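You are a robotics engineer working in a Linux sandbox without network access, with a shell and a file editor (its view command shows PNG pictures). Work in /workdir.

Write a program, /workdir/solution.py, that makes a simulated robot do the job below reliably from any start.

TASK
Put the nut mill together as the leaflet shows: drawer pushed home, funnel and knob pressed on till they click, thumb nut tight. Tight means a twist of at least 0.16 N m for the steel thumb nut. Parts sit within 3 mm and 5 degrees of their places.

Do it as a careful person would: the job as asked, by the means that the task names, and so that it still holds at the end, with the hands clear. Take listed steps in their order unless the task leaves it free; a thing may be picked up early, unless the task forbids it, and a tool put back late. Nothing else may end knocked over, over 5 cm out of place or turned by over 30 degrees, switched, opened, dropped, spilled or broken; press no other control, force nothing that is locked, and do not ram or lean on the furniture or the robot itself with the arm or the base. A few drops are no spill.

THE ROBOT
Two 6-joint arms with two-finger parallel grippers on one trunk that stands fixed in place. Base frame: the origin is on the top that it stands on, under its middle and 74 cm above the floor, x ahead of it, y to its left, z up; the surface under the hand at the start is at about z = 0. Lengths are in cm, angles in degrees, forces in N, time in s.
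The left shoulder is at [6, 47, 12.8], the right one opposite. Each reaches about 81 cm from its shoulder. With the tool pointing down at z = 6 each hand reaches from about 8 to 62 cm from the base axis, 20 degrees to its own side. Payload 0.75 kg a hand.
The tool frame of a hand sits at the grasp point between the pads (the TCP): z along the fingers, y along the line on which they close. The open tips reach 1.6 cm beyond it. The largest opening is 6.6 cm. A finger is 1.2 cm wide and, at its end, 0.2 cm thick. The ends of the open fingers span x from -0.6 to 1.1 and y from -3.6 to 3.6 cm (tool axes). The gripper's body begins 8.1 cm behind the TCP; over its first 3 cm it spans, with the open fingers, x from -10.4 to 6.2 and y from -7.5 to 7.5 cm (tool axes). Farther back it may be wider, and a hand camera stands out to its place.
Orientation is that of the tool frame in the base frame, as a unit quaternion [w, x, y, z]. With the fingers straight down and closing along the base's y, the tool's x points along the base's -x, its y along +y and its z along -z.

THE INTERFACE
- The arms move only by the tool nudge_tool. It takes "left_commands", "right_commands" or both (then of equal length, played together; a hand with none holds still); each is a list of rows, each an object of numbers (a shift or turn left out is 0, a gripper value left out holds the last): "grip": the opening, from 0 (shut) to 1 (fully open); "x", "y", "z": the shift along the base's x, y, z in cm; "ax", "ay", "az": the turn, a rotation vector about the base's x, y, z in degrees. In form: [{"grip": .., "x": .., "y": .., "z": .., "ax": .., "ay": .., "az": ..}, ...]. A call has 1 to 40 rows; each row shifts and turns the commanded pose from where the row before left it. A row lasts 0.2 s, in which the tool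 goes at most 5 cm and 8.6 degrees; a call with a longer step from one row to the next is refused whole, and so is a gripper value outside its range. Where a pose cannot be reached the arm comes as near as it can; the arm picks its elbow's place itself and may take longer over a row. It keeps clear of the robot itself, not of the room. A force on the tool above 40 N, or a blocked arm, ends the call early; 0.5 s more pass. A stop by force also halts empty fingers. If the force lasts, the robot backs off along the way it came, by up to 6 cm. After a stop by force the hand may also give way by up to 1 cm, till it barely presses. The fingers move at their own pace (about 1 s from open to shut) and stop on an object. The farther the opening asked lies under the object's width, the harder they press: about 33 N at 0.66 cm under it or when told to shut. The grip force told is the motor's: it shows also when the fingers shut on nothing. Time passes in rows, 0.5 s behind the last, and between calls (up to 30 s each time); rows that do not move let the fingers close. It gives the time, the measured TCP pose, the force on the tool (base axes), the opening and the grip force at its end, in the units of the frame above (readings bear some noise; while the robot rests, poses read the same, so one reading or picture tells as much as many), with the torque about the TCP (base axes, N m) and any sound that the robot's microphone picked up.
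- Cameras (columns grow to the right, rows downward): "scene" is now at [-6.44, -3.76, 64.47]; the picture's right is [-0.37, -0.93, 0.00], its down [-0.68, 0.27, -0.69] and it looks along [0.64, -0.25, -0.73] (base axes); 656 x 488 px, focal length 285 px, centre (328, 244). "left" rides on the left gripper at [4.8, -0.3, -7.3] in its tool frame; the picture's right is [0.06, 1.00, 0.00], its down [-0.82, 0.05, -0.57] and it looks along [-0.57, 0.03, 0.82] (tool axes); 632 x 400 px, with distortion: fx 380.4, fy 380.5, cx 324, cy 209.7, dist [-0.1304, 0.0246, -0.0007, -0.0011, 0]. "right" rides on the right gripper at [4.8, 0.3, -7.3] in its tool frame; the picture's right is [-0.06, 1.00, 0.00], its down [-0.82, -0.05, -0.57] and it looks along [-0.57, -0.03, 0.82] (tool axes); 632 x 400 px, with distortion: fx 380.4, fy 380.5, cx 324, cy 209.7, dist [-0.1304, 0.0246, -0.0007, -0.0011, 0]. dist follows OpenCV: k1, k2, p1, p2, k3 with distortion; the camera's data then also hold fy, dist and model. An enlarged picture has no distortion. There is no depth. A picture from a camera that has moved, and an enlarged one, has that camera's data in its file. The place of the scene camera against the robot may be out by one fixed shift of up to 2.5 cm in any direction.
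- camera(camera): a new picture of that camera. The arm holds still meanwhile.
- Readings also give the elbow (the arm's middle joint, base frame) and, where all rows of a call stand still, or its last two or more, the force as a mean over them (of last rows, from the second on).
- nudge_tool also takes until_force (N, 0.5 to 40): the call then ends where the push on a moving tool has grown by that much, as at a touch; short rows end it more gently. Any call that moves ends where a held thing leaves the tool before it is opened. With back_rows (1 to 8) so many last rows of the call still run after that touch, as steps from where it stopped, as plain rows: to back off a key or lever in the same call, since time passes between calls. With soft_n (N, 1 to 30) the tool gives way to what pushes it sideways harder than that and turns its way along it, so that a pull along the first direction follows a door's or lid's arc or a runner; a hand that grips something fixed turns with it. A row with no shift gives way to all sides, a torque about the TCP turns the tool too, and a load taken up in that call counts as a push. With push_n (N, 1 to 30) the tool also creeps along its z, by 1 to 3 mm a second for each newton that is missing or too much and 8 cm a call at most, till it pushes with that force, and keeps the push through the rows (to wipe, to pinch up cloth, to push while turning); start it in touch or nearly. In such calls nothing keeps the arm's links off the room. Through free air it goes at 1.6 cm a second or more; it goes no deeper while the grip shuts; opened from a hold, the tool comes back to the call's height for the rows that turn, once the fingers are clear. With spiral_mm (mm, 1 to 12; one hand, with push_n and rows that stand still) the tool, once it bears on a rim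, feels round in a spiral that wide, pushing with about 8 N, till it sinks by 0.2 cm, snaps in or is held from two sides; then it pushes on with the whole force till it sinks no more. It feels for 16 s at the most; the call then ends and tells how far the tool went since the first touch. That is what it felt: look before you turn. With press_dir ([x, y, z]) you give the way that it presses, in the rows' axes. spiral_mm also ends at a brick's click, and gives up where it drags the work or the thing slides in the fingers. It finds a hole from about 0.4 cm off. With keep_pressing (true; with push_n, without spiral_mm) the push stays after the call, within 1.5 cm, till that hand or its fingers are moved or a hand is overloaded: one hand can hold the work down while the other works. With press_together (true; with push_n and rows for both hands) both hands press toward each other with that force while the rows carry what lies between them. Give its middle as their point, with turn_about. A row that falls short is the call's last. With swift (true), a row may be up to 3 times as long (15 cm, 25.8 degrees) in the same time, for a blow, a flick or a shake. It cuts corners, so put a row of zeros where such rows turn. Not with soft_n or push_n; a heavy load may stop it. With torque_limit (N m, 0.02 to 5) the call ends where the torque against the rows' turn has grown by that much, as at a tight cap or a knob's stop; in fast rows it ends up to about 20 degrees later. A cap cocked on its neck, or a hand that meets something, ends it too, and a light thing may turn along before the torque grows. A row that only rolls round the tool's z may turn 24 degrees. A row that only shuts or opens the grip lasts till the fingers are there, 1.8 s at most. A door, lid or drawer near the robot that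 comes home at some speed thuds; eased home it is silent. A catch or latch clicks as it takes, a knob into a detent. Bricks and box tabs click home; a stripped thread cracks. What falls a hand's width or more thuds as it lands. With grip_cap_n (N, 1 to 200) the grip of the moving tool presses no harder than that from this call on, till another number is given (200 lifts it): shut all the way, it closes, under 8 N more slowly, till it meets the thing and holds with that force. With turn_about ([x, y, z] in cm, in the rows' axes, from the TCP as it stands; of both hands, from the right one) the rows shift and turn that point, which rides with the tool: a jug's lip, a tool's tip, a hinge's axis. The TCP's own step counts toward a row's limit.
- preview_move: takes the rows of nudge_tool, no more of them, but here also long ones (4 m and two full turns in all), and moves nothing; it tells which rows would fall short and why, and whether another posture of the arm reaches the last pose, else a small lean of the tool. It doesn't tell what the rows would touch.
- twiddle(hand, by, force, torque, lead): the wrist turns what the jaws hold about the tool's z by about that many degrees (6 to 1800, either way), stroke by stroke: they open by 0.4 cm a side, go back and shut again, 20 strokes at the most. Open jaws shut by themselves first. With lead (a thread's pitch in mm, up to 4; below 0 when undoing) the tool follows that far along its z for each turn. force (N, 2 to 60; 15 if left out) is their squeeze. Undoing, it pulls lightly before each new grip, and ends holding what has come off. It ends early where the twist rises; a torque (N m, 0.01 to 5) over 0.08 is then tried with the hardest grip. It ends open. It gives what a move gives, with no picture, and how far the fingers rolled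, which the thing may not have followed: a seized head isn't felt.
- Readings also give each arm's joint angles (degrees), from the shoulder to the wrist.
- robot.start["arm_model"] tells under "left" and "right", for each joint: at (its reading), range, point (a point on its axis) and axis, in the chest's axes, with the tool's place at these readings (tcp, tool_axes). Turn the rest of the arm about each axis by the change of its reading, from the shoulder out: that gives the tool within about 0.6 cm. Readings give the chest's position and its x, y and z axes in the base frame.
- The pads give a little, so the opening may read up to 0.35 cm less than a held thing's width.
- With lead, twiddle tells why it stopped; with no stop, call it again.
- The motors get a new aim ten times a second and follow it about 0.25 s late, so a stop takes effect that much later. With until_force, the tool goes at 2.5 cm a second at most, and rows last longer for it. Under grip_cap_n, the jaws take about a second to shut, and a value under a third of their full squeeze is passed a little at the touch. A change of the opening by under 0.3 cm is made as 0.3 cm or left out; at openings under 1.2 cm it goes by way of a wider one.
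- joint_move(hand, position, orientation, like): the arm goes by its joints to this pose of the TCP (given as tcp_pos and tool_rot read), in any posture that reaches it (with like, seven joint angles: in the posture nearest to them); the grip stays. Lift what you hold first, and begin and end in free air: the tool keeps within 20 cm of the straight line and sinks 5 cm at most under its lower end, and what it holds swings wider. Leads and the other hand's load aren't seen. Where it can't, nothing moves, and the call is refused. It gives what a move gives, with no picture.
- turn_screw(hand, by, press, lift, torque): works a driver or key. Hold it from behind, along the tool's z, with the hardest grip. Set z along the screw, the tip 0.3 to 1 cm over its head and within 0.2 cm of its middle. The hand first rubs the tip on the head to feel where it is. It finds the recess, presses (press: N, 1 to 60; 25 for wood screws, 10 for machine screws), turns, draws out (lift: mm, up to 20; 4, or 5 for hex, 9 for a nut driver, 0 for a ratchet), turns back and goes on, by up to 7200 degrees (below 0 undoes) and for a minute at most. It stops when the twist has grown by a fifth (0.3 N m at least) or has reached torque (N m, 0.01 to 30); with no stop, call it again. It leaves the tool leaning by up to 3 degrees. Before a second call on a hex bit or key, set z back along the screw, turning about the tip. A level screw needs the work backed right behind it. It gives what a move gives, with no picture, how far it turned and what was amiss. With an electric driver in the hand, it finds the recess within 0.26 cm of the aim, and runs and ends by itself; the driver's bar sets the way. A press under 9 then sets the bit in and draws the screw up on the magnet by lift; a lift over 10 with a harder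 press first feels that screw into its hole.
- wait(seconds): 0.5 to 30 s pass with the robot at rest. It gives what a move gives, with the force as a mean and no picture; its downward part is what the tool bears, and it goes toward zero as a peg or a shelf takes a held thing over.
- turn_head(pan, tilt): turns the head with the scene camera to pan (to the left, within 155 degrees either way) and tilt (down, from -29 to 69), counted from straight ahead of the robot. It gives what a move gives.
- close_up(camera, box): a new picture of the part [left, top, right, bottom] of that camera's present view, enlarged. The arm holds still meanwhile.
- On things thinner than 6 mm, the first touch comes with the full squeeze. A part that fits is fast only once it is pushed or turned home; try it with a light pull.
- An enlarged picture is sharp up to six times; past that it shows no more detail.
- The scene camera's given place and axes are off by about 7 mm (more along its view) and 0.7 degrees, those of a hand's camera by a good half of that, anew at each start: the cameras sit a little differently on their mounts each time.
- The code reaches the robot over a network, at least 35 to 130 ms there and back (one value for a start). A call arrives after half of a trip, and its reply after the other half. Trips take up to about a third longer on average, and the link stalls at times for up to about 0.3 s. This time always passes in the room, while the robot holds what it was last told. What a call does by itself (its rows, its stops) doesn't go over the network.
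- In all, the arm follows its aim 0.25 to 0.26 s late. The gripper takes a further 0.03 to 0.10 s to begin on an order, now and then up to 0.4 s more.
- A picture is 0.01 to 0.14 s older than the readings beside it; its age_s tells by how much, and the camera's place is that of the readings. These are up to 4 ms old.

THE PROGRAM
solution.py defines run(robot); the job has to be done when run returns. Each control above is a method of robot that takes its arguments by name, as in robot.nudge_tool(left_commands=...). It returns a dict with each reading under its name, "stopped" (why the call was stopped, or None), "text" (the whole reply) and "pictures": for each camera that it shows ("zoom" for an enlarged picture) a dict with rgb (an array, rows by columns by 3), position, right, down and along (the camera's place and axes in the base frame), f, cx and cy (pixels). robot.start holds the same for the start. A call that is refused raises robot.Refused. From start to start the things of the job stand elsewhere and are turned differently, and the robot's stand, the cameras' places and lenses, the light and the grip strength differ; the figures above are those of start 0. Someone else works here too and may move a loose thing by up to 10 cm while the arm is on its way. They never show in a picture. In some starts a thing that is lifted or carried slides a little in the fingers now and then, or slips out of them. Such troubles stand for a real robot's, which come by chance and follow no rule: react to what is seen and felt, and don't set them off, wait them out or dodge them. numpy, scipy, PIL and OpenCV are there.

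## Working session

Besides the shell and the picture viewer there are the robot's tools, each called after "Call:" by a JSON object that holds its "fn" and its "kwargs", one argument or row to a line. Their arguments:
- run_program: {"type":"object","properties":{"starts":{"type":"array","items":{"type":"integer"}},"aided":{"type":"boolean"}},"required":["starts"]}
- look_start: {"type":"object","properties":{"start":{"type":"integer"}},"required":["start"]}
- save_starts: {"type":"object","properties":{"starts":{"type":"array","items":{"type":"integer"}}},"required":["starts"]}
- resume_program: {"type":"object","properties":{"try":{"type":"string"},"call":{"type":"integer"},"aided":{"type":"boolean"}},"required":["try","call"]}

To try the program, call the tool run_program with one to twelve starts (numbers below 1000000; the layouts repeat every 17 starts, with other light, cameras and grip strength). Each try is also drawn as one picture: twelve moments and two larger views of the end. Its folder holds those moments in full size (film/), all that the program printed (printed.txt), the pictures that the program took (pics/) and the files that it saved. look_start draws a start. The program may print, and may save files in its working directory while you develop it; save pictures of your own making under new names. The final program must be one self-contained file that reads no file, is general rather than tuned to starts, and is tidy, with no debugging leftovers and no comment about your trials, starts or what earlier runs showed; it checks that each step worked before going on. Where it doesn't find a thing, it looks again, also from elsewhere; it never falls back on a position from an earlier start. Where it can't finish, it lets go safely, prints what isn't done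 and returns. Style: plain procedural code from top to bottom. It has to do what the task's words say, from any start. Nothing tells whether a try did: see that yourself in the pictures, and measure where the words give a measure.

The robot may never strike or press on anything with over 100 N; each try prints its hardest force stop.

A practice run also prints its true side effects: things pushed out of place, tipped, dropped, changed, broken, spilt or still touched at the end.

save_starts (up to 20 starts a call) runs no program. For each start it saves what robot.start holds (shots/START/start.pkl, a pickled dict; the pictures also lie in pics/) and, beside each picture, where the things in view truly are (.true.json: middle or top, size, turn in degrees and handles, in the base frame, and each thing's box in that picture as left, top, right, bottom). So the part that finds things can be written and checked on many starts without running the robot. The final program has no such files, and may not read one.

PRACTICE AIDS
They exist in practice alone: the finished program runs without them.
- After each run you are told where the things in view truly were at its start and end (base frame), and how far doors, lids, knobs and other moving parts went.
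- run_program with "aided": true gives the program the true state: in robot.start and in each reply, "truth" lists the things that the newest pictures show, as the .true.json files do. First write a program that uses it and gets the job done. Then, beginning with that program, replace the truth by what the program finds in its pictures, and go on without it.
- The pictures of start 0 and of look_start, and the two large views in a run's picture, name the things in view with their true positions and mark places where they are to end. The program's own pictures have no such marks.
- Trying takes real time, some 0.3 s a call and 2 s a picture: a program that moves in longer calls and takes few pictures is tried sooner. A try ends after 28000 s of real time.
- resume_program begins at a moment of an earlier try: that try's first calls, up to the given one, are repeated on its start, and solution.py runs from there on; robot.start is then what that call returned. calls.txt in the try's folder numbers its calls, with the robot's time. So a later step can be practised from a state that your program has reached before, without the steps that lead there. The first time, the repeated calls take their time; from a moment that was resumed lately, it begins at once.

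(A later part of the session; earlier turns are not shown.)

```bash
cd /workdir; cat src/d_parts.py src/e_arm.py
```

```text
# ---------------------------------------------------------------- the mill and its parts
# The mill's frame lies on the table under the shaft, with x toward the mill's back.

SHAFT_TOP = 18.5
SHAFT = [lathe([(0, 7.47), (0.4, 7.47), (0.4, 18.28), (0.29, SHAFT_TOP), (0, SHAFT_TOP)], step=0.06)]
COLLAR = [lathe([(3.295, 7.47), (3.295, 9.43), (2.91, 9.43), (2.91, 7.47)], step=0.1, slot=0.7, crease=0.3)]
MILL = [block((-14.8, 6.98), (-7.5, 7.5), (0, 1.36), rounding=0.27),
        block((-5.81, 5.81), (-6.01, 6.01), (6.02, 7.47), rounding=0.18,
              pocket=((-2, 2), (-2, 2), (6.3, 7.47)), inner=0),
        block((-5.45, 5.49), (4.64, 5.59), (1.36, 6.02), rounding=0.1),
        block((-5.45, 5.49), (-5.59, -4.64), (1.36, 6.02), rounding=0.1),
        block((4.7, 5.49), (-4.64, 4.64), (1.36, 6.02), outline=0)] + COLLAR + SHAFT
MILL_POINTS = surface_points(MILL)

SHAPES = {
    'drawer': [block((-0.73, 0), (-5.4, 5.4), (0, 4.5), step=0.15, rounding=0.15, crease=0.3),
               block((0, 10.11), (-4.48, 4.48), (0, 4.32), step=0.15, rounding=0.1, crease=0.3,
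                     pocket=((0.575, 9.6), (-3.97, 3.97), (0.5, 4.32))),
               lathe([(0, 0.73), (0.52, 0.73), (0.52, 1.85), (0.97, 1.85), (0.97, 2.74), (0.87, 2.84), (0, 2.84)],
                     step=0.08, place=shift(z=2.5) @ turn(y=-90))],
    'bush': [lathe([(0.457, 0), (0.755, 0), (0.805, 0.05), (0.805, 0.95), (0.755, 1), (0.457, 1)], step=0.04)],
    'ring': [lathe([(1.89, 0), (2.82, 0), (2.82, 3), (2.44, 3)], step=0.08),
             block((2.7, 3.26), (-0.42, 0.42), (0.38, 2.01), step=0.08, crease=1),
             block((-3.26, -2.7), (-0.42, 0.42), (0.38, 2.01), step=0.08, crease=1)],
    'cone': [lathe([(0, 0), (1.73, 0), (1.11, 2.83), (1.11, 7.24), (0, 7.24)], step=0.08, sides=0.5),
             block((-0.69, 0.69), (-0.69, 0.69), (7.24, 8.66), step=0.06, rounding=0.06, crease=0.5),
             circle(0.47, 8.66)],
    'funnel': [lathe([(3.4, 0), (3.82, 0), (3.82, 3.4), (5.82, 6.43), (5.55, 6.43), (3.45, 3.35),
                      (2.37, 3.35), (2.37, 3.1), (3.4, 3.1)], step=0.12)],
    'crank': [block((-1.48, 1.48), (-1.48, 1.48), (0, 1.39), step=0.08, rounding=0.06, crease=0.5,
                    pocket=((-0.77, 0.77), (-0.77, 0.77), (0, 1.39))),
              block((1.48, 9.6), (-0.88, 0.88), (0, 0.99), step=0.1, rounding=0.08, crease=0.3),
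              lathe([(0, 0.99), (0.38, 0.99), (0.38, 2.09), (0.28, 2.24), (0, 2.24)], step=0.05, place=shift(8.53))],
    'washer': [lathe([(0.453, 0), (1.25, 0), (1.3, 0.05), (1.3, 0.75), (1.25, 0.8), (0.453, 0.8)], step=0.04)],
    'nut': [lathe([(0.433, 0), (1, 0), (1, 0.4), (1.47, 0.4), (1.47, 1.6), (0.433, 1.6)], step=0.04)],
    'knob': [lathe([(0, 0), (0.88, 0), (0.88, 0.85), (1.25, 1.5), (1.35, 2.13), (1.25, 2.73), (0.85, 3.1), (0, 3.1)],
                   step=0.05, crease=0)]}
POINTS = {name: surface_points(shape) for name, shape in SHAPES.items()}

# Per part, in the leaflet's order: its place on the mill, the turn after which it looks the same
# (0 if it is round), and the heights above its place at which it clears the shaft or pin and at
# which it enters its close fit.
CRANK_SEAT = shift(z=14.94) @ turn(z=-90)
SEATS = {'drawer': shift(-5.53, 0, 1.36), 'bush': shift(z=6.7), 'ring': shift(z=7.47) @ turn(z=90),
         'cone': shift(z=7.7), 'funnel': shift(z=7.47), 'crank': CRANK_SEAT, 'washer': shift(z=16.36),
         'nut': shift(z=17.17), 'knob': CRANK_SEAT @ shift(8.53, 0, 0.99)}
PERIOD = {'drawer': 360, 'bush': 0, 'ring': 180, 'cone': 90, 'funnel': 0, 'crank': 360,
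          'washer': 0, 'nut': 0, 'knob': 0}
ENTRY = {name: SHAFT_TOP - seat[2, 3] for name, seat in SEATS.items()} | {'drawer': 0.0, 'knob': 1.25}
GATE = ENTRY | {'ring': 1.96, 'funnel': 1.96, 'crank': 1.42}


# ---------------------------------------------------------------- the gripper and its grasps

FULL_OPENING = 6.6
TIP = 1.45
PAD_MIDDLE = 0.28
PADS = shift(PAD_MIDDLE, 0, TIP - 0.5)


def finger_edges(width):
    """The straight outlines that the fingers show to their own camera."""
    lines = [((0.59, 0, 1.37), (-0.06, 0, 1.37), 12), ((-0.16, 0.005, 1.24), (-2.06, 0.537, -3.95), 60),
             ((0.9, 0.205, 1.27), (1.45, 1.484, -1.55), 50)]
    return [wire((np.linspace(a, b, count) + [0, width / 2, 0]) * [1, side, 1])
            for a, b, count in lines for side in (-1, 1)]


def finger_screens(width):
    """What the fingers hide from their own camera."""
    near, outer, far = (0.78, -0.03, 1.48), (0.98, 0.2, 1.48), (-0.3, -0.03, 1.48)
    notch, bump, root = (2.2, 0.42, -4.35), (2.8, 0.48, -4.95), (2.6, 0.5, -6.8)
    heel, flank, beside = (-3.0, 0.7, -6.8), (2.1, 2.9, -4.35), (2.8, 5, -4.95)
    corners = [(near, far, heel), (near, heel, notch), (notch, heel, root), (notch, root, bump),
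               (near, outer, flank), (near, flank, notch), (bump, beside, root), (beside, (2.6, 5, -6.8), root)]
    return [screen(*(np.add(each, [0, width / 2, 0]) * [1, side, 1])) for each in corners for side in (-1, 1)]


def hand_hulls(width):
    """Tapered boxes that enclose the hand: x0, x1, y0, y1, z at the back and at the front."""
    half = width / 2
    hulls = [[(-3, 3, -7.6, 7.6, -12), (-3, 3, -7.6, 7.6, -8.1)],
             [(-10.6, -3, -1.8, 1.8, -14), (-10.6, -3, -1.8, 1.8, -8.1)],
             [(2, 9.5, -2.6, 2.6, -15), (2, 7.5, -2.4, 2.4, -6.2)],
             [(-4, 4, -4, 4, -24), (-4, 4, -4, 4, -12)]]
    for (back, front) in [((-1.8, 1.6, 0.45, 2.3, -3.2), (-0.25, 0.9, 0, 0.2, 1.55)),
                          ((-2.8, 3.0, 0.6, 4.1, -8.1), (-1.8, 2.6, 0.45, 2.4, -3.2))]:
        hulls.append([(x0, x1, half + y0, half + y1, z) for x0, x1, y0, y1, z in (back, front)])
        hulls.append([(x0, x1, -half - y1, -half - y0, z) for x0, x1, y0, y1, z in (back, front)])
    return np.array(hulls, float)


def pinch(point, width, depth, yaw, tilt=0.0, roll=0.0, spare=1.6, pad=PAD_MIDDLE, cost=0.0, approach=2.0):
    """A grasp: the tool's pose in the part's frame, with the tips `depth` past the point."""
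    pose = turn(z=yaw) @ shift(*point) @ turn(x=roll) @ turn(y=180 + tilt) @ shift(-pad, 0, depth - TIP)
    return SimpleNamespace(pose=pose, width=width, opening=min(width + spare, FULL_OPENING),
                           cost=cost + abs(tilt) / 15, approach=approach + depth - 0.5)


def flipped(grasp):
    """The same hold with the hand turned half way round."""
    half_turn = shift(PAD_MIDDLE) @ turn(z=180) @ shift(-PAD_MIDDLE)
    return SimpleNamespace(**{**vars(grasp), 'pose': grasp.pose @ half_turn})


def grasps(name, fitting):
    """The holds in which a part can be fitted, or the wider choice for just carrying it."""
    round_about = range(0, 360, 15)
    tilts = (0,) if fitting else (0, -15, 15, -30, 30, -45, 45)
    if name == 'drawer':
        holds = [pinch((side, 0.08, 3.4), 1.3, 1.0, -90, tilt) for side in (-2.3, 2.3) for tilt in tilts]
        if not fitting:
            holds += [pinch((5, side, 3.4), 0.5, 1.0, 0, tilt, cost=1) for side in (-4.22, 4.22) for tilt in tilts]
            holds += [pinch((0, 9.85, 3.4), 0.5, 1.0, -90, tilt, cost=2) for tilt in tilts]
        return holds + [flipped(hold) for hold in holds]
    if name == 'funnel':
        holds = [pinch((0, 5.15, 5.62), 0.25, 0.9, yaw, tilt, roll=-34) for yaw in round_about for tilt in tilts]
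        return holds + [flipped(hold) for hold in holds]
    if name == 'crank':
        holds = [pinch((0, 0, 0.8), 2.96, 0.55 - abs(tilt) / 150, 0, tilt) for tilt in tilts]
        if not fitting:
            holds += [pinch((3.2, 0, 0.65), 1.76, 0.4 - abs(tilt) / 150, 0, tilt) for tilt in tilts]
        return holds + [flipped(hold) for hold in holds]
    if name == 'cone':
        return [pinch((0, 0, 6.0), 2.22, 0.8, yaw, tilt, approach=4.0)
                for yaw in round_about for tilt in {*tilts, -15, 15}]
    height, width, depth = {'bush': (0.6, 1.61, 0.35), 'ring': (2.5, 5.64, 0.35), 'washer': (0.55, 2.6, 0.33),
                            'nut': (1.0, 2.94, 0.7), 'knob': (2.13, 2.7, 0.6)}[name]
    pad = 0.0 if fitting and name == 'nut' else PAD_MIDDLE
    return [pinch((0, 0, height), width, depth - abs(tilt) / 150, yaw, tilt, pad=pad)
            for yaw in round_about for tilt in tilts]


# ---------------------------------------------------------------- the arms
# Angles are waist, shoulder, elbow, forearm roll, wrist pitch and wrist roll. The motors' readings
# are off by arm.offsets, which is measured on the mill; all poses here are the true ones.

UPPER_ARM, ELBOW_OFFSET, FOREARM, HAND = 30.0, 5.955, 30.0, 19.97
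JOINT_LOW = np.array([-120, -98, 27, -100, 15, -166])
JOINT_HIGH = np.array([120, 66, 172, 100, 121, 166])
JOINT_PLAY = np.array([0.14, 0.4, 0.18, 0.1, 0.12, 0.1])
REST = np.array([0.0, -18, 88, 0, 108, 0])
HAND_LIMIT, ELBOW_LIMIT = 57.5, 52.0


class Trouble(Exception):
    """A step did not go as it should."""


def pose_of(reply, hand):
    w, x, y, z = reply[hand + '_tool_rot']
    return frame(reply[hand + '_tcp_pos'], Rotation.from_quat([x, y, z, w]).as_matrix())


def make_arm(job, hand):
    start = job.robot.start
    lens = make_view(start['pictures'][hand])
    mount = inverse(pose_of(start, hand)) @ lens.pose
    return SimpleNamespace(job=job, hand=hand, lens=lens, base=np.eye(4),
                           shoulder=np.array([6, 47 if hand == 'left' else -47, 12.82]),
                           offsets=np.zeros(6), lead=np.zeros(6), given_mount=mount, mount=mount,
                           sightings=[], finger_fit=None, held=None, grip=None)


def links(arm, angles):
    """The frames of the forearm (at the elbow) and of the tool, by the motors' reckoning."""
    waist, shoulder, elbow, twist, pitch, roll = angles
    forearm = shift(*arm.shoulder) @ turn(z=waist) @ turn(y=shoulder) @ shift(ELBOW_OFFSET, 0, UPPER_ARM) @ turn(y=elbow)
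    return forearm, forearm @ shift(z=FOREARM) @ turn(z=twist) @ turn(y=pitch) @ turn(z=roll) @ shift(z=HAND)


def link_angles(arm, pose):
    """The joint angles for a tool pose, with the arm stretched toward it if it is too far."""
    x, y, z = pose[:3, 3] - HAND * pose[:3, 2] - arm.shoulder
    out, upper = np.hypot(x, y), np.hypot(UPPER_ARM, ELBOW_OFFSET)
    span = min(np.hypot(out, z), upper + FOREARM - 0.1)
    rise = np.arctan2(out, z) - np.arccos((upper ** 2 + span ** 2 - FOREARM ** 2) / (2 * upper * span))
    bend = np.pi - np.arccos((upper ** 2 + FOREARM ** 2 - span ** 2) / (2 * upper * FOREARM))
    waist, crook = np.degrees(np.arctan2(y, x)), np.arctan2(ELBOW_OFFSET, UPPER_ARM)
    wrist = (turn(z=waist) @ turn(y=np.degrees(rise + bend)))[:3, :3].T @ pose[:3, :3]
    return np.r_[waist, np.degrees([rise - crook, bend + crook, np.arctan2(wrist[1, 2], wrist[0, 2]),
                                    np.arccos(np.clip(wrist[2, 2], -1, 1)), np.arctan2(wrist[2, 1], -wrist[2, 0])])]


def angles_for(arm, pose):
    return link_angles(arm, inverse(arm.base) @ pose) - arm.offsets


def pose_at(arm, angles):
    return arm.base @ links(arm, angles + arm.offsets)[1]


def angles_now(arm):
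    return link_angles(arm, pose_of(arm.job.reply, arm.hand))


def tool(arm):
    return pose_at(arm, angles_now(arm))


def opening(arm):
    return arm.job.reply[arm.hand + '_gripper_width']


def in_range(arm, angles):
    return (np.all((JOINT_LOW <= angles) & (angles <= JOINT_HIGH))
            and abs(links(arm, angles)[0][1, 3]) < ELBOW_LIMIT)


def play_rows(arm, path, may_stop=False, **options):
    """Move on from where the arm is through these joint angles, one row each.

    A joint only follows once its aim leads it by its play, so the aim jumps where a joint turns round.
    """
    aims, lead, last = [angles_now(arm)], arm.lead, angles_now(arm)
    for angles in path:
        moving = np.abs(angles - last) > 0.04
        lead, last = np.where(moving, np.sign(angles - last) * JOINT_PLAY, lead), np.where(moving, angles, last)
        aims.append(angles + lead - arm.lead)
    poses = [links(arm, angles)[1] for angles in aims + aims[-1:]]
    rows = [dict(zip(('x', 'y', 'z', 'ax', 'ay', 'az'),
                     map(float, np.r_[new[:3, 3] - old[:3, 3], numbers(new @ inverse(old))[3:]])))
            for old, new in zip(poses, poses[1:])]
    for first in range(0, len(rows), 40):
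        call(arm.job, 'nudge_tool', **{arm.hand + '_commands': rows[first:first + 40]}, **options)
        if arm.job.reply['stopped']:
            arm.lead = np.zeros(6)
            if may_stop:
                return False
            raise Trouble(f"the {arm.hand} arm was stopped: {arm.job.reply['stopped']}")
    arm.lead = np.clip(lead + path[-1] - angles_now(arm), -JOINT_PLAY, JOINT_PLAY)
    return True


def call(job, control, **arguments):
    """Use a control and keep its readings, and whether it was heard to click."""
    try:
        reply = getattr(job.robot, control)(**arguments)
    except job.robot.Refused as refusal:
        raise Trouble(f'{control} was refused: {refusal}') from None
    job.reply = {**job.reply, **reply}
    heard = ' '.join(line for line in reply['text'].splitlines() if line.startswith('heard'))
    job.clicks += 'click' in heard or 'snap' in heard
    return reply


def set_opening(arm, width, **options):
    call(arm.job, 'nudge_tool', **{arm.hand + '_commands': [{'grip': float(np.clip(width / FULL_OPENING, 0, 1))}]},
         **options)


def between(start, goal, share):
    """The pose part of the way along the straight line."""
    rotation = turn(*share * numbers(goal @ inverse(start))[3:])[:3, :3] @ start[:3, :3]
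    return frame(start[:3, 3] + share * (goal[:3, 3] - start[:3, 3]), rotation)


def glide(arm, goal, step=1.5, **options):
    """Go along the straight line to a pose, `step` a row."""
    start = tool(arm)
    count = 1 + int(max(np.linalg.norm(goal[:3, 3] - start[:3, 3]) / step,
                        np.linalg.norm(numbers(goal @ inverse(start))[3:]) / 5))
    path = [angles_for(arm, between(start, goal, (i + 1) / count)) for i in range(count)]
    return play_rows(arm, path, **options)


def settle(arm, goal, point=(0, 0, TIP), aside=0.05, height=0.2, tries=16):
    """Work against the joints' friction till this point of the tool is where the goal has it."""
    for left in range(tries, -1, -1):
        now, angles = tool(arm), angles_now(arm)
        miss = moved(goal, point) - moved(now, point)
        sideways, turned = np.hypot(*miss[:2]), np.linalg.norm(numbers(goal @ inverse(now))[3:])
        if abs(miss[2]) < height and turned < 1.0 and sideways < max(aside, 0.2):
            if sideways < aside:
                return True
            wrist = moved(now, (0, 0, -HAND))
            lever = moved(now, point) - wrist
            swing = turn(*np.degrees(np.cross(lever, miss * [1, 1, 0]) / dot(lever, lever)))
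            step = angles_for(arm, shift(*wrist) @ swing @ shift(*-wrist) @ now) - angles
        else:
            step = angles_for(arm, goal) - angles
        if left:
            play_rows(arm, [angles + np.clip(step, -2, 2)])
    return False


def force(arm):
    return np.array(arm.job.reply[arm.hand + '_wrist_force'])


def advance(arm, goal, way, step, loose=0.0, give=0.85):
    """Step along `way` to a pose, within `loose` of the line; False where something holds the tool back.

    The joints are soft, so how far the tool falls behind is a measure of its push: some 15 N a centimetre.
    """
    behind = 0.0
    for _ in range(80):
        now = tool(arm)
        left = (goal - now)[:3, 3] @ way
        if left < 0.08:
            return True
        on_line, stride = shift(*-left * way) @ goal, min(step, left + 0.05)
        astray = np.linalg.norm(numbers(inverse(now) @ on_line) * [1, 1, 1, 0.1, 0.1, 0.1])
        glide(arm, shift(*stride * way) @ between(now, on_line, max(0.0, 1 - loose / (astray + 1e-6))), 0.5)
        behind = max(0.0, behind + stride - (tool(arm) - now)[:3, 3] @ way)
        push = -force(arm) @ way
        if behind + 0.05 * push > give and (push > 8 or behind > 1.4):
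            break
    return False


# ---------------------------------------------------------------- keeping clear of things

FOREARM_HULL = np.array([[(-3.5, 3.5, -4, 4, 0), (-3.5, 3.5, -4, 4, FOREARM)]], float)


def obstacles(job, without=None):
    clouds = [moved(pose, POINTS[name])
              for name, pose in job.place.items() if name != without]
    return np.vstack(clouds + [moved(job.mill, MILL_POINTS), job.clutter])


def hull_distance(hulls, points):
    """The least distance from the points to the hulls; below zero if one lies inside."""
    if not len(points):
        return np.inf
    back, front = hulls[:, :1], hulls[:, 1:]
    share = np.clip((points[:, 2] - back[..., 4]) / (front[..., 4] - back[..., 4]), 0, 1)
    x0, x1, y0, y1 = np.moveaxis(back[..., :4] + share[..., None] * (front - back)[..., :4], -1, 0)
    x, y, z = points.T
    gaps = np.stack([np.maximum(x0 - x, x - x1), np.maximum(y0 - y, y - y1),
                     np.maximum(back[..., 4] - z, z - front[..., 4])])
    return np.min(np.linalg.norm(np.maximum(gaps, 0), axis=0) + np.minimum(gaps.max(0), 0))


def loaded_hulls(arm):
    """The hand's hulls as it is now, with a box round what it holds."""
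    hulls = hand_hulls(opening(arm))
    if arm.held is None:
        return hulls
    cloud = moved(arm.grip, POINTS[arm.held])
    (x0, y0, z0), (x1, y1, z1) = cloud.min(0), cloud.max(0)
    return np.concatenate([hulls, [[(x0, x1, y0, y1, z0), (x0, x1, y0, y1, z1)]]])


def clearance(arm, angles, hulls, points, low=False):
    """How far the hand and forearm keep from the points and, unless working low, from the table."""
    if not in_range(arm, angles):
        return -np.inf
    forearm, pose = (arm.base @ each for each in links(arm, angles + arm.offsets))
    corners = moved(pose, hulls[..., [[0, 2, 4], [0, 3, 4], [1, 2, 4], [1, 3, 4]]].reshape(-1, 3))
    if np.abs(corners[:, 1]).max() > HAND_LIMIT or (low and corners[:, 2].min() < -0.05):
        return -np.inf
    local = moved(inverse(pose), points)
    near = (np.abs(local[:, :2]).max(1) < 16) & (local[:, 2] < hulls[..., 4].max() + 4)
    high = points[:, 2] > min(forearm[2, 3], pose[2, 3] - HAND * pose[2, 2]) - 8
    return min(4.0, 4.0 if low else corners[:, 2].min(), hull_distance(hulls, local[near]),
               hull_distance(FOREARM_HULL, moved(inverse(forearm), points[high])))


def raised(arm, angles, height):
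    """Joint angles that take the tool up to this height, as nearly as the arm can."""
    pose = pose_at(arm, angles)
    pose = shift(z=max(0.0, height - pose[2, 3])) @ pose
    inward = unit((arm.shoulder - pose[:3, 3]) * [1, 1, 0])
    for _ in range(30):
        if link_angles(arm, pose)[2] > 35:
            break
        pose = shift(*inward) @ pose
    higher = angles_for(arm, pose)
    higher[5] = angles[5] + wrap(higher[5] - angles[5])
    return np.clip(higher, JOINT_LOW, JOINT_HIGH)


def joint_line(arm, start, goal, step=3.0, swing=6.2):
    """Rows from one set of joint angles to another, slow at both ends."""
    poses = [links(arm, each)[1] for each in np.linspace(start, goal, 9)]
    pace = max(max(np.linalg.norm(b[:3, 3] - a[:3, 3]) / step, np.linalg.norm(numbers(inverse(a) @ b)[3:]) / swing)
               for a, b in zip(poses, poses[1:]))
    steps = np.r_[0.4, np.ones(int(8 * pace)), 0.6, 0.25]
    return list(start + np.outer(np.cumsum(steps) / steps.sum(), goal - start))


def path_is_clear(arm, path, hulls, points, margin):
    """Whether the rows keep a margin from things, or near their ends as much as those do."""
    ends = [angles_now(arm), path[-1]]
    rooms = [max(clearance(arm, np.clip(end, JOINT_LOW, JOINT_HIGH), hulls, points), -1.0) - 0.3 for end in ends]
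    for angles in path:
        away = [np.linalg.norm(numbers(inverse(pose_at(arm, end)) @ pose_at(arm, angles)) * [1, 1, 1, 0.1, 0.1, 0.1])
                for end in ends]
        need = min(margin, *(room + 0.2 * max(0.0, gone - 4) for room, gone in zip(rooms, away)))
        if away[0] > 2 and clearance(arm, angles, hulls, points) < need:
            return False
    return True


def plan_path(arm, goal):
    """A clear path to these joint angles: direct if it can be, else over the top of things."""
    start, hulls, points = angles_now(arm), loaded_hulls(arm), obstacles(arm.job)
    routes = [[]]
    for height in (12, 18, 24, 29, 34):
        up, down = raised(arm, start, height), raised(arm, goal, height)
        routes += [[up], [down], [up, down]]
    routes += [[up, np.r_[up[0], REST[1:]], np.r_[down[0], REST[1:]], down]]
    for margin, step in ((3.0, 3.0), (1.2, 1.5)):
        for route in routes:
            stops = [start, *route, goal]
            path = [row for a, b in zip(stops, stops[1:]) if np.abs(b - a).max() > 0.01
                    for row in joint_line(arm, a, b, step)] + [goal]
            if path_is_clear(arm, path, hulls, points, margin):
                return path
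    raise Trouble(f'the {arm.hand} arm has no clear way')


def travel(arm, goal, **options):
    """Go by a clear path to a pose."""
    play_rows(arm, plan_path(arm, angles_for(arm, goal)), **options)


def stand_back(arm):
    """Take the arm to its own side, out of the scene camera's sight."""
    if np.abs(angles_now(arm) - REST)[:5].max() > 3:
        play_rows(arm, plan_path(arm, REST))
```

```bash
cd /workdir; cat src/f_look.py src/h_hold.py
```

```text
# ---------------------------------------------------------------- looking

def box_around(view, points, most):
    """The part of a camera's view that shows these points, enlarged `most` times at most."""
    spots = pixels(view, points)
    low, high = np.clip([spots.min(0), spots.max(0)], 0, view.size)
    half = view.size / 2 / np.clip(np.min(view.size / (high - low + 1)), 1, most)
    middle = np.clip((low + high) / 2, half, view.size - half)
    return [int(value) for value in np.r_[middle - half, middle + half]]


def photograph(job, camera, box=None):
    if box is None:
        return make_view(call(job, 'camera', camera=camera)['pictures'][camera])
    return make_view(call(job, 'close_up', camera=camera, box=box)['pictures']['zoom'])


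def padded(points, margin):
    return np.vstack([points + margin * way for way in np.r_[np.eye(3), -np.eye(3)]])


def things_in_sight(job, without=None):
    return [(MILL, job.mill)] + [(SHAPES[name], pose) for name, pose in job.place.items() if name != without]


def scene_view(job, points=None, most=5.5):
    """A picture from the scene camera, enlarged on the points if there are any."""
    view = photograph(job, 'scene', None if points is None else box_around(job.overview, points, most))
    view.pose = job.scene_fix @ view.pose
    return view


def lens_at(arm, pose):
    """The hand camera's view, without a picture, for this pose of the tool."""
    lens = arm.lens
    return SimpleNamespace(pose=pose @ arm.mount, size=lens.size, focal=lens.focal, centre=lens.centre, dist=lens.dist)


def hand_view(arm, points=None, most=3.0):
    """A picture from a hand's camera, enlarged on the points if there are any."""
    view = photograph(arm.job, arm.hand, None if points is None else box_around(lens_at(arm, tool(arm)), points, most))
    view.angles, view.tool = angles_now(arm), tool(arm)
    view.pose = view.tool @ arm.mount
    fingers = finger_screens(opening(arm))
    view.blockers = [(fingers, view.tool)]
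    for piece in fingers:
        rim = np.vstack([np.linspace(a, b, 12) for a, b in zip(piece.corners, np.roll(piece.corners, 1, 0))])
        cv2.fillPoly(view.free, [pixels(view, moved(view.tool, rim)).astype(np.int32)], 0.0)
    view.free = cv2.erode(view.free, np.ones((9, 9)))
    return view


def ground_spot(view, spots, height):
    """Where the sight lines through these pixels meet a level plane."""
    flat = (np.asarray(spots, float).reshape(-1, 2) - view.centre) / view.focal
    if view.dist is not None:
        flat = cv2.undistortPoints(flat[:, None], np.eye(3), np.asarray(view.dist, float))[:, 0]
    rays = np.c_[flat, np.ones(len(flat))] @ view.pose[:3, :3].T
    return view.pose[:3, 3] + rays * (height - view.pose[2, 3]) / np.minimum(rays[:, 2:], -0.05)


def viewpoints(arm, target, distances, tilts, yaws=range(0, 360, 20), margin=2.5):
    """The clear joint angles from which the hand's camera looks at a point."""
    hulls, points, found = loaded_hulls(arm), obstacles(arm.job), []
    for distance, tilt, yaw in itertools.product(distances, tilts, yaws):
        spot = moved(arm.mount, distance * unit(np.array([0, -0.15, 1])))
        angles = angles_for(arm, shift(*target) @ turn(z=yaw) @ turn(y=180 + tilt) @ shift(*-spot))
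        if clearance(arm, angles, hulls, points) >= margin:
            found.append(angles)
    return found


# ---------------------------------------------------------------- the mill, and calibration on it

def upright(pose, z=0.0):
    return standing(*pose[:2, 3], heading(pose), z)


def sight_mill(view, guess, yaws, radius):
    """The best fit of the mill to a view whose direction may be out by `radius` pixels."""
    fits = []
    for _, pose, (right, down) in slide_search(view, MILL, [guess @ turn(z=yaw) for yaw in yaws], radius, 3, keep=5):
        swing = view.pose @ turn(*np.degrees([-down / view.focal[1], right / view.focal[0], 0])) @ inverse(view.pose)
        fits.append(fit_shape([view], MILL, swing @ pose, [2, 2, 2, 5, 5, 5], reaches=(12, 12, 8, 5, 3, 3)))
        if fits[-1].support > 0.85:
            break
    return max(fits, key=lambda fit: fit.support)


def find_mill(job):
    """Find the red mill with the scene camera."""
    for pan, tilt in ((-12, 60), (-35, 55), (15, 55)):
        call(job, 'turn_head', pan=pan, tilt=tilt)
        job.overview = view = scene_view(job)
        red, green, blue = np.moveaxis(view.soft, 2, 0)
        mask = (red > 1.9 * green + 4) & (green < 1.4 * blue + 6)
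        count, _, stats, middles = cv2.connectedComponentsWithStats(mask.astype(np.uint8))
        for blob in 1 + np.argsort(-stats[1:, cv2.CC_STAT_AREA])[:min(count - 1, 3)]:
            guess = standing(*ground_spot(view, middles[blob], 7.0)[0, :2])
            close = scene_view(job, padded(moved(guess, MILL_POINTS), 5))
            fit = sight_mill(close, guess, range(-180, 180, 6), 50)
            if fit.support > 0.65:
                job.mill = upright(fit.pose)
                return
    raise Trouble('the mill is not to be seen')


def follow_mill(job, view, height):
    """Measure the mill anew, as seen at this height of its shaft; False if it is not where it was."""
    view.blockers += things_in_sight(job)[1:]
    about = job.mill @ shift(z=height)
    fit = max((fit_shape([view], MILL, job.mill, [0.5, 0.5, 0.05, 0.1, 0.1, 1.5], reaches, about=about)
               for reaches in ((5, 3, 3), (20, 12, 8, 5, 3, 3))), key=lambda each: each.support)
    if fit.support > 0.55 and fit.count > 200:
        move_mill(job, upright(fit.pose @ shift(z=height)))
    return fit


def move_mill(job, pose):
    for name in job.fitted:
        job.place[name] = pose @ inverse(job.mill) @ job.place[name]
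    job.mill = pose


def align_scene_camera(job):
    """Correct the scene camera's pose so that it sees the mill where the hand does."""
    view = scene_view(job, padded(moved(job.mill, MILL_POINTS), 4))
    first = sight_mill(view, job.mill, (-3, 0, 3), 90).pose
    fit = fit_shape([view], MILL, job.mill, [2, 2, 2, 0.7, 0.7, 0.7], (5, 3, 3), about=view.pose, first=first)
    if fit.support < 0.6:
        raise Trouble('the scene camera does not show the mill where the hand sees it')
    job.scene_fix = job.mill @ inverse(fit.pose) @ job.scene_fix
    job.overview = scene_view(job)


def whitener(fit, shift_floor, turn_floor):
    """The matrix that scales a pose error by how well the fit knows each of its directions."""
    spread = np.linalg.inv(fit.know) + np.diag(np.repeat([shift_floor, turn_floor], 3) ** 2)
    return np.linalg.cholesky(np.linalg.inv(spread)).T


def sight_fingers(arm):
    """Measure where the camera sits on the hand by the outline of the fingers."""
    set_opening(arm, 4.6)
    view = photograph(arm.job, arm.hand)
    view.pose, shape = arm.given_mount, finger_edges(opening(arm))
    set_opening(arm, FULL_OPENING)
    fits = [fit_shape([view], shape, np.eye(4), [0.5] * 3 + [0.6] * 3, (20, 14, 8, 5, 3, 3), about=view.pose,
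                      first=shift(x, y)) for x in (-0.4, 0, 0.4) for y in (-0.4, 0, 0.4)]
    fit = max(fits, key=lambda each: each.support)
    if fit.support > 0.7:
        arm.finger_fit = inverse(fit.pose) @ view.pose, whitener(fit, 0.02, 0.1)


def calibrate(arm):
    """Solve for the joints' offsets and the camera's mount that explain all sightings of the mill."""
    job = arm.job
    doubt = np.repeat([0.3, 0.15, 0.5, 0.5, 1.0, 2.5, 3.0 if arm.hand == 'right' else 1e-3], 3)

    def residuals(x):
        base, mount, mill = motion(x[:6]), arm.given_mount @ motion(x[6:12]), arm.first_mill @ standing(*x[18:])
        errors = [weight @ numbers(inverse(base @ links(arm, angles + x[12:18])[1] @ mount @ seen) @ mill)
                  for angles, seen, weight in arm.sightings]
        if arm.finger_fit is not None:
            errors.append(arm.finger_fit[1] @ numbers(inverse(mount) @ arm.finger_fit[0]))
        return np.concatenate(errors + [x / doubt])

    arm.unknowns = x = least_squares(residuals, arm.unknowns, loss='soft_l1', f_scale=2, x_scale=doubt, max_nfev=15).x
    arm.base, arm.mount, arm.offsets = motion(x[:6]), arm.given_mount @ motion(x[6:12]), x[12:18]
    job.mill = arm.first_mill @ standing(*x[18:])


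def calibrate_arm(arm, count):
    """Look at the mill from several well spread postures, and calibrate the arm on that."""
    job = arm.job
    arm.first_mill, arm.unknowns = job.mill, np.zeros(21)
    choices = [angles for angles in viewpoints(arm, moved(job.mill, (-2, 0, 8)), (22, 29, 36), (-25, 0, 25), margin=3.9)
               if pose_at(arm, angles)[2, 3] > 23]
    visited = [angles_now(arm)]
    for _ in range(2 * count):
        if len(arm.sightings) >= count or not choices:
            break
        apart = [min(np.linalg.norm((angles - old) * [2, 2, 2, 2, 2, 1]) for old in visited) for angles in choices]
        visited.append(choices.pop(int(np.argmax(apart) if arm.sightings else np.argmin(apart))))
        play_rows(arm, plan_path(arm, visited[-1]))
        if arm.finger_fit is None:
            sight_fingers(arm)
        view = hand_view(arm)
        fit = sight_mill(view, job.mill, (-6, -3, 0, 3, 6), 90 if len(arm.sightings) < 2 else 40)
        if fit.support > 0.7:
            arm.sightings.append((view.angles, inverse(view.pose) @ fit.pose, whitener(fit, 0.03, 0.1)))
            calibrate(arm)
    if len(arm.sightings) < count - 2:
        raise Trouble(f'the {arm.hand} hand could not make out the mill')


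# ---------------------------------------------------------------- choosing a hold

HOVER = 6.0
DOWN = np.array([0, 0, -1.0])


def turned_seats(job, name):
    """The poses in which a part is in its place."""
    seat = job.mill @ SEATS[name]
    if name == 'crank':
        seat = seat @ turn(z=wrap(heading(job.place['cone']) - heading(seat), 90))
    if name == 'knob':
        seat = upright(job.place['crank'] @ inverse(CRANK_SEAT) @ SEATS[name], seat[2, 3])
    return [seat @ turn(z=yaw) for yaw in range(0, 360, PERIOD[name] or 20)]


def way_in(name, seat):
    """The poses through which a part is led, from above to where it is let go."""
    if name == 'drawer':
        return [seat @ shift(-13, 0, 3), seat @ shift(-11.6, 0, 0.1), seat @ shift(-5.5, 0, 0.1)]
    return [seat @ shift(z=height) for height in (ENTRY[name] + 2, ENTRY[name], 2.7 if name == 'bush' else 0.0)]


def strain(arm, poses, width, points, least):
    """How awkward these poses of the tool are; infinite if one is barred."""
    hulls, worst = hand_hulls(width), 0.0
    for pose in poses:
        angles = angles_for(arm, pose)
        room = clearance(arm, angles, hulls, points, low=True)
        if room < least:
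            return np.inf
        spare = np.minimum(angles - JOINT_LOW, JOINT_HIGH - angles)
        worst = max(worst, 2 * np.exp(-spare / 8).sum() + abs(angles[5]) / 150 + 3 * max(0.0, 1 - room))
    return worst


def pick_strain(arm, pose, grasp, points):
    at = pose @ grasp.pose
    cost = strain(arm, [at, at @ shift(z=-2.5), shift(z=4) @ at], grasp.opening, points, 0.3)
    return cost if np.isinf(cost) else cost + strain(arm, [at @ shift(z=-HOVER)], FULL_OPENING, points, 0.8) / 2


def best_seat(arm, name, grip, width):
    """The least strain of fitting a part that sits so in the hand, and the seat for that."""
    points = obstacles(arm.job, without=name)
    return min(((strain(arm, [pose @ inverse(grip) for pose in way_in(name, seat)], width, points, 0.0), seat)
                for seat in turned_seats(arm.job, name)), key=lambda item: item[0])


def fitting_grasp(job, name, pose):
    """The best hold in which the right hand can take a part from this pose and fit it, or None."""
    arm, best, least = job.right, None, np.inf
    points = np.vstack([obstacles(job, without=name), moved(pose, POINTS[name])])
    options = [(grasp.cost + pick_strain(arm, pose, grasp, points), grasp) for grasp in grasps(name, True)]
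    for cost, grasp in sorted(options, key=lambda item: item[0]):
        if cost >= least or (best is not None and not PERIOD[name] and name != 'funnel'):
            break
        cost += best_seat(arm, name, inverse(grasp.pose), grasp.width)[0]
        if cost < least:
            best, least = grasp, cost
    return best


def free_spots(job, name):
    """Standing poses on bare table in front of the mill, the roomiest first."""
    others = obstacles(job, without=name)[:, :2]
    middle = (POINTS[name].min(0) + POINTS[name].max(0)) * [0.5, 0.5, 0]
    radius = np.linalg.norm((POINTS[name] - middle)[:, :2], axis=1).max()
    spots = []
    for x, y in itertools.product(range(6, 40, 3), range(-42, 9, 3)):
        room = np.linalg.norm(others - (x, y), axis=1).min() - radius
        on_mill = np.abs(moved(inverse(job.mill), (x, y, 0))[:2] - (-6, 0)) < (13 + radius, 7.5 + radius)
        if room > 2.0 and not on_mill.all():
            spots.append((np.hypot(x - 15, y + 8) / 12 - min(room, 5), x, y))
    yaws = range(0, PERIOD[name] or 360, 30)
    return [[standing(x, y, yaw) @ shift(*-middle) for yaw in yaws] for _, x, y in sorted(spots)]


def plan_relay(job, name):
    """An arm, a hold and a free spot by which a part can be brought to where it can be fitted from."""
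    pose, others = job.place[name], obstacles(job, without=name)
    points = np.vstack([others, moved(pose, POINTS[name])])
    options = [(grasp.cost + pick_strain(arm, pose, grasp, points) + (arm is job.left), arm, grasp)
               for arm in (job.right, job.left) for grasp in grasps(name, False)]
    options = sorted((option for option in options if np.isfinite(option[0])), key=lambda option: option[0])
    spots = free_spots(job, name)[:40]
    for _, arm, grasp in options[:12] + options[12::4]:
        for choices in spots:
            costs = [pick_strain(arm, spot, grasp, others) for spot in choices]
            for index in np.argsort(costs)[:3]:
                if costs[index] < 4 and fitting_grasp(job, name, choices[index]) is not None:
                    return arm, grasp, choices[index]
    raise Trouble(f'neither hand can get at the {name}')


# ---------------------------------------------------------------- taking and putting down

def look_closely(arm, name):
    """Refine a part's pose with the hand's camera; False if it is not there."""
    job, pose = arm.job, arm.job.place[name]
    view = hand_view(arm, padded(moved(pose, POINTS[name]), 1.8))
    view.blockers += things_in_sight(job, without=name)
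    fit = fit_near(view, name, pose, 1.5)
    if fit.support < 0.5:
        return False
    job.place[name] = fit.pose
    return True


def fit_near(view, name, pose, radius):
    """The best fit of a part that rests as in this pose, within a radius of it."""
    shape, middle = SHAPES[name], moved(pose, POINTS[name].mean(0))
    scale = view.focal[0] / np.linalg.norm(middle - view.pose[:3, 3])
    shrink, fits = max(1, round(scale / 14)), []
    yaws = (-8, -4, 0, 4, 8) if PERIOD[name] else (0,)
    turned = [shift(*middle) @ turn(z=yaw) @ shift(*-middle) @ pose for yaw in yaws]
    for _, guess, slide in slide_search(view, shape, turned, radius * scale, shrink):
        spot = ground_spot(view, pixels(view, middle) + slide, middle[2])[0]
        fits.append(fit_shape([view], shape, shift(*spot - middle) @ guess, [1, 1, 0.05, 0, 0, 10 * (len(yaws) > 1)],
                              (3 * shrink + 3, 2 * shrink + 2, 4, 3), about=shift(*spot)))
    return max(fits, key=lambda fit: fit.support)


def measure_grip(arm):
    """Measure how the part sits between the fingers; raise if it is gone."""
    name, shape = arm.held, SHAPES[arm.held]
    if opening(arm) < 0.5 * arm.grasp.width - 0.3:
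        raise Trouble(f'the {name} is not in the hand')
    view = hand_view(arm, padded(moved(tool(arm) @ arm.grip, POINTS[name]), 0.6))
    view.blockers += things_in_sight(arm.job)
    pads, expected = view.tool @ PADS, view.tool @ arm.grip
    slack = [0.3, 0.04, 0.15, 1.0, 3.0, 4.0 if name in ('ring', 'cone') else 0.5]
    fit = max((fit_shape([view], shape, expected, slack, reaches, about=pads)
               for reaches in ((6, 4, 3), (12, 8, 5, 3), (24, 16, 10, 6, 4, 3))), key=lambda each: each.support)
    if fit.support > 0.4:
        arm.grip = inverse(view.tool) @ fit.pose
    return fit


def squared_up(grip, grasp, name):
    """A part's pose in the hand once the closing fingers have centred and aligned it."""
    planned = inverse(grasp.pose)
    x, _, z, _, pitch, spin = numbers(inverse(PADS) @ grip @ inverse(planned) @ PADS)
    return PADS @ motion([x, 0, z, 0, pitch, spin * (name in ('ring', 'cone'))]) @ inverse(PADS) @ planned


def take(arm, name, grasp):
    """Take a part in this hold; False, with nothing touched, if it is no longer where it was."""
    job, before = arm.job, arm.job.place[name]
    travel(arm, before @ grasp.pose @ shift(z=-HOVER))
    if opening(arm) < FULL_OPENING - 0.3:
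        set_opening(arm, FULL_OPENING)
    if not look_closely(arm, name):
        del job.place[name]
        return False
    pose = job.place[name]
    if np.isinf(pick_strain(arm, pose, grasp, obstacles(job))):
        return False
    goal = pose @ grasp.pose
    set_opening(arm, grasp.opening)
    glide(arm, goal @ shift(z=-grasp.approach))
    settle(arm, goal @ shift(z=0.3 - grasp.approach), aside=0.15, height=0.3, tries=4)
    glide(arm, goal @ shift(z=-0.2), step=0.8)
    settle(arm, goal, aside=0.1, height=0.15)
    set_opening(arm, 0.0)
    arm.held, arm.grasp, arm.grip = name, grasp, squared_up(inverse(tool(arm)) @ job.place.pop(name), grasp, name)
    glide(arm, shift(z=7) @ tool(arm))
    measure_grip(arm)
    return True


def carrying(arm, pose):
    """The tool's pose that has the held part at this pose."""
    return pose @ inverse(arm.grip)


def let_go(arm, distance):
    """Open the fingers and draw them off the part."""
    name, pose = arm.held, tool(arm) @ arm.grip
    set_opening(arm, min(opening(arm) + 1.2, FULL_OPENING))
    arm.job.place[name], arm.held = pose, None
    back_off(arm, distance)


def back_off(arm, distance):
    glide(arm, tool(arm) @ shift(z=-distance), step=1.0)


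def put_down(arm, spot):
    name = arm.held
    travel(arm, carrying(arm, shift(z=4) @ spot))
    measure_grip(arm)
    glide(arm, carrying(arm, shift(z=1.0) @ spot))
    advance(arm, carrying(arm, spot), DOWN, 0.3)
    let_go(arm, arm.grasp.approach + 2)
    arm.job.place[name] = upright(arm.job.place[name])


def relay(job, name):
    """Bring a part to a free spot within easy reach of the right hand."""
    arm, grasp, spot = plan_relay(job, name)
    if arm is job.left and not arm.sightings:
        stand_back(job.right)
        calibrate_arm(arm, 6)
        return
    stand_back(job.right if arm is job.left else job.left)
    if take(arm, name, grasp):
        put_down(arm, spot)
```

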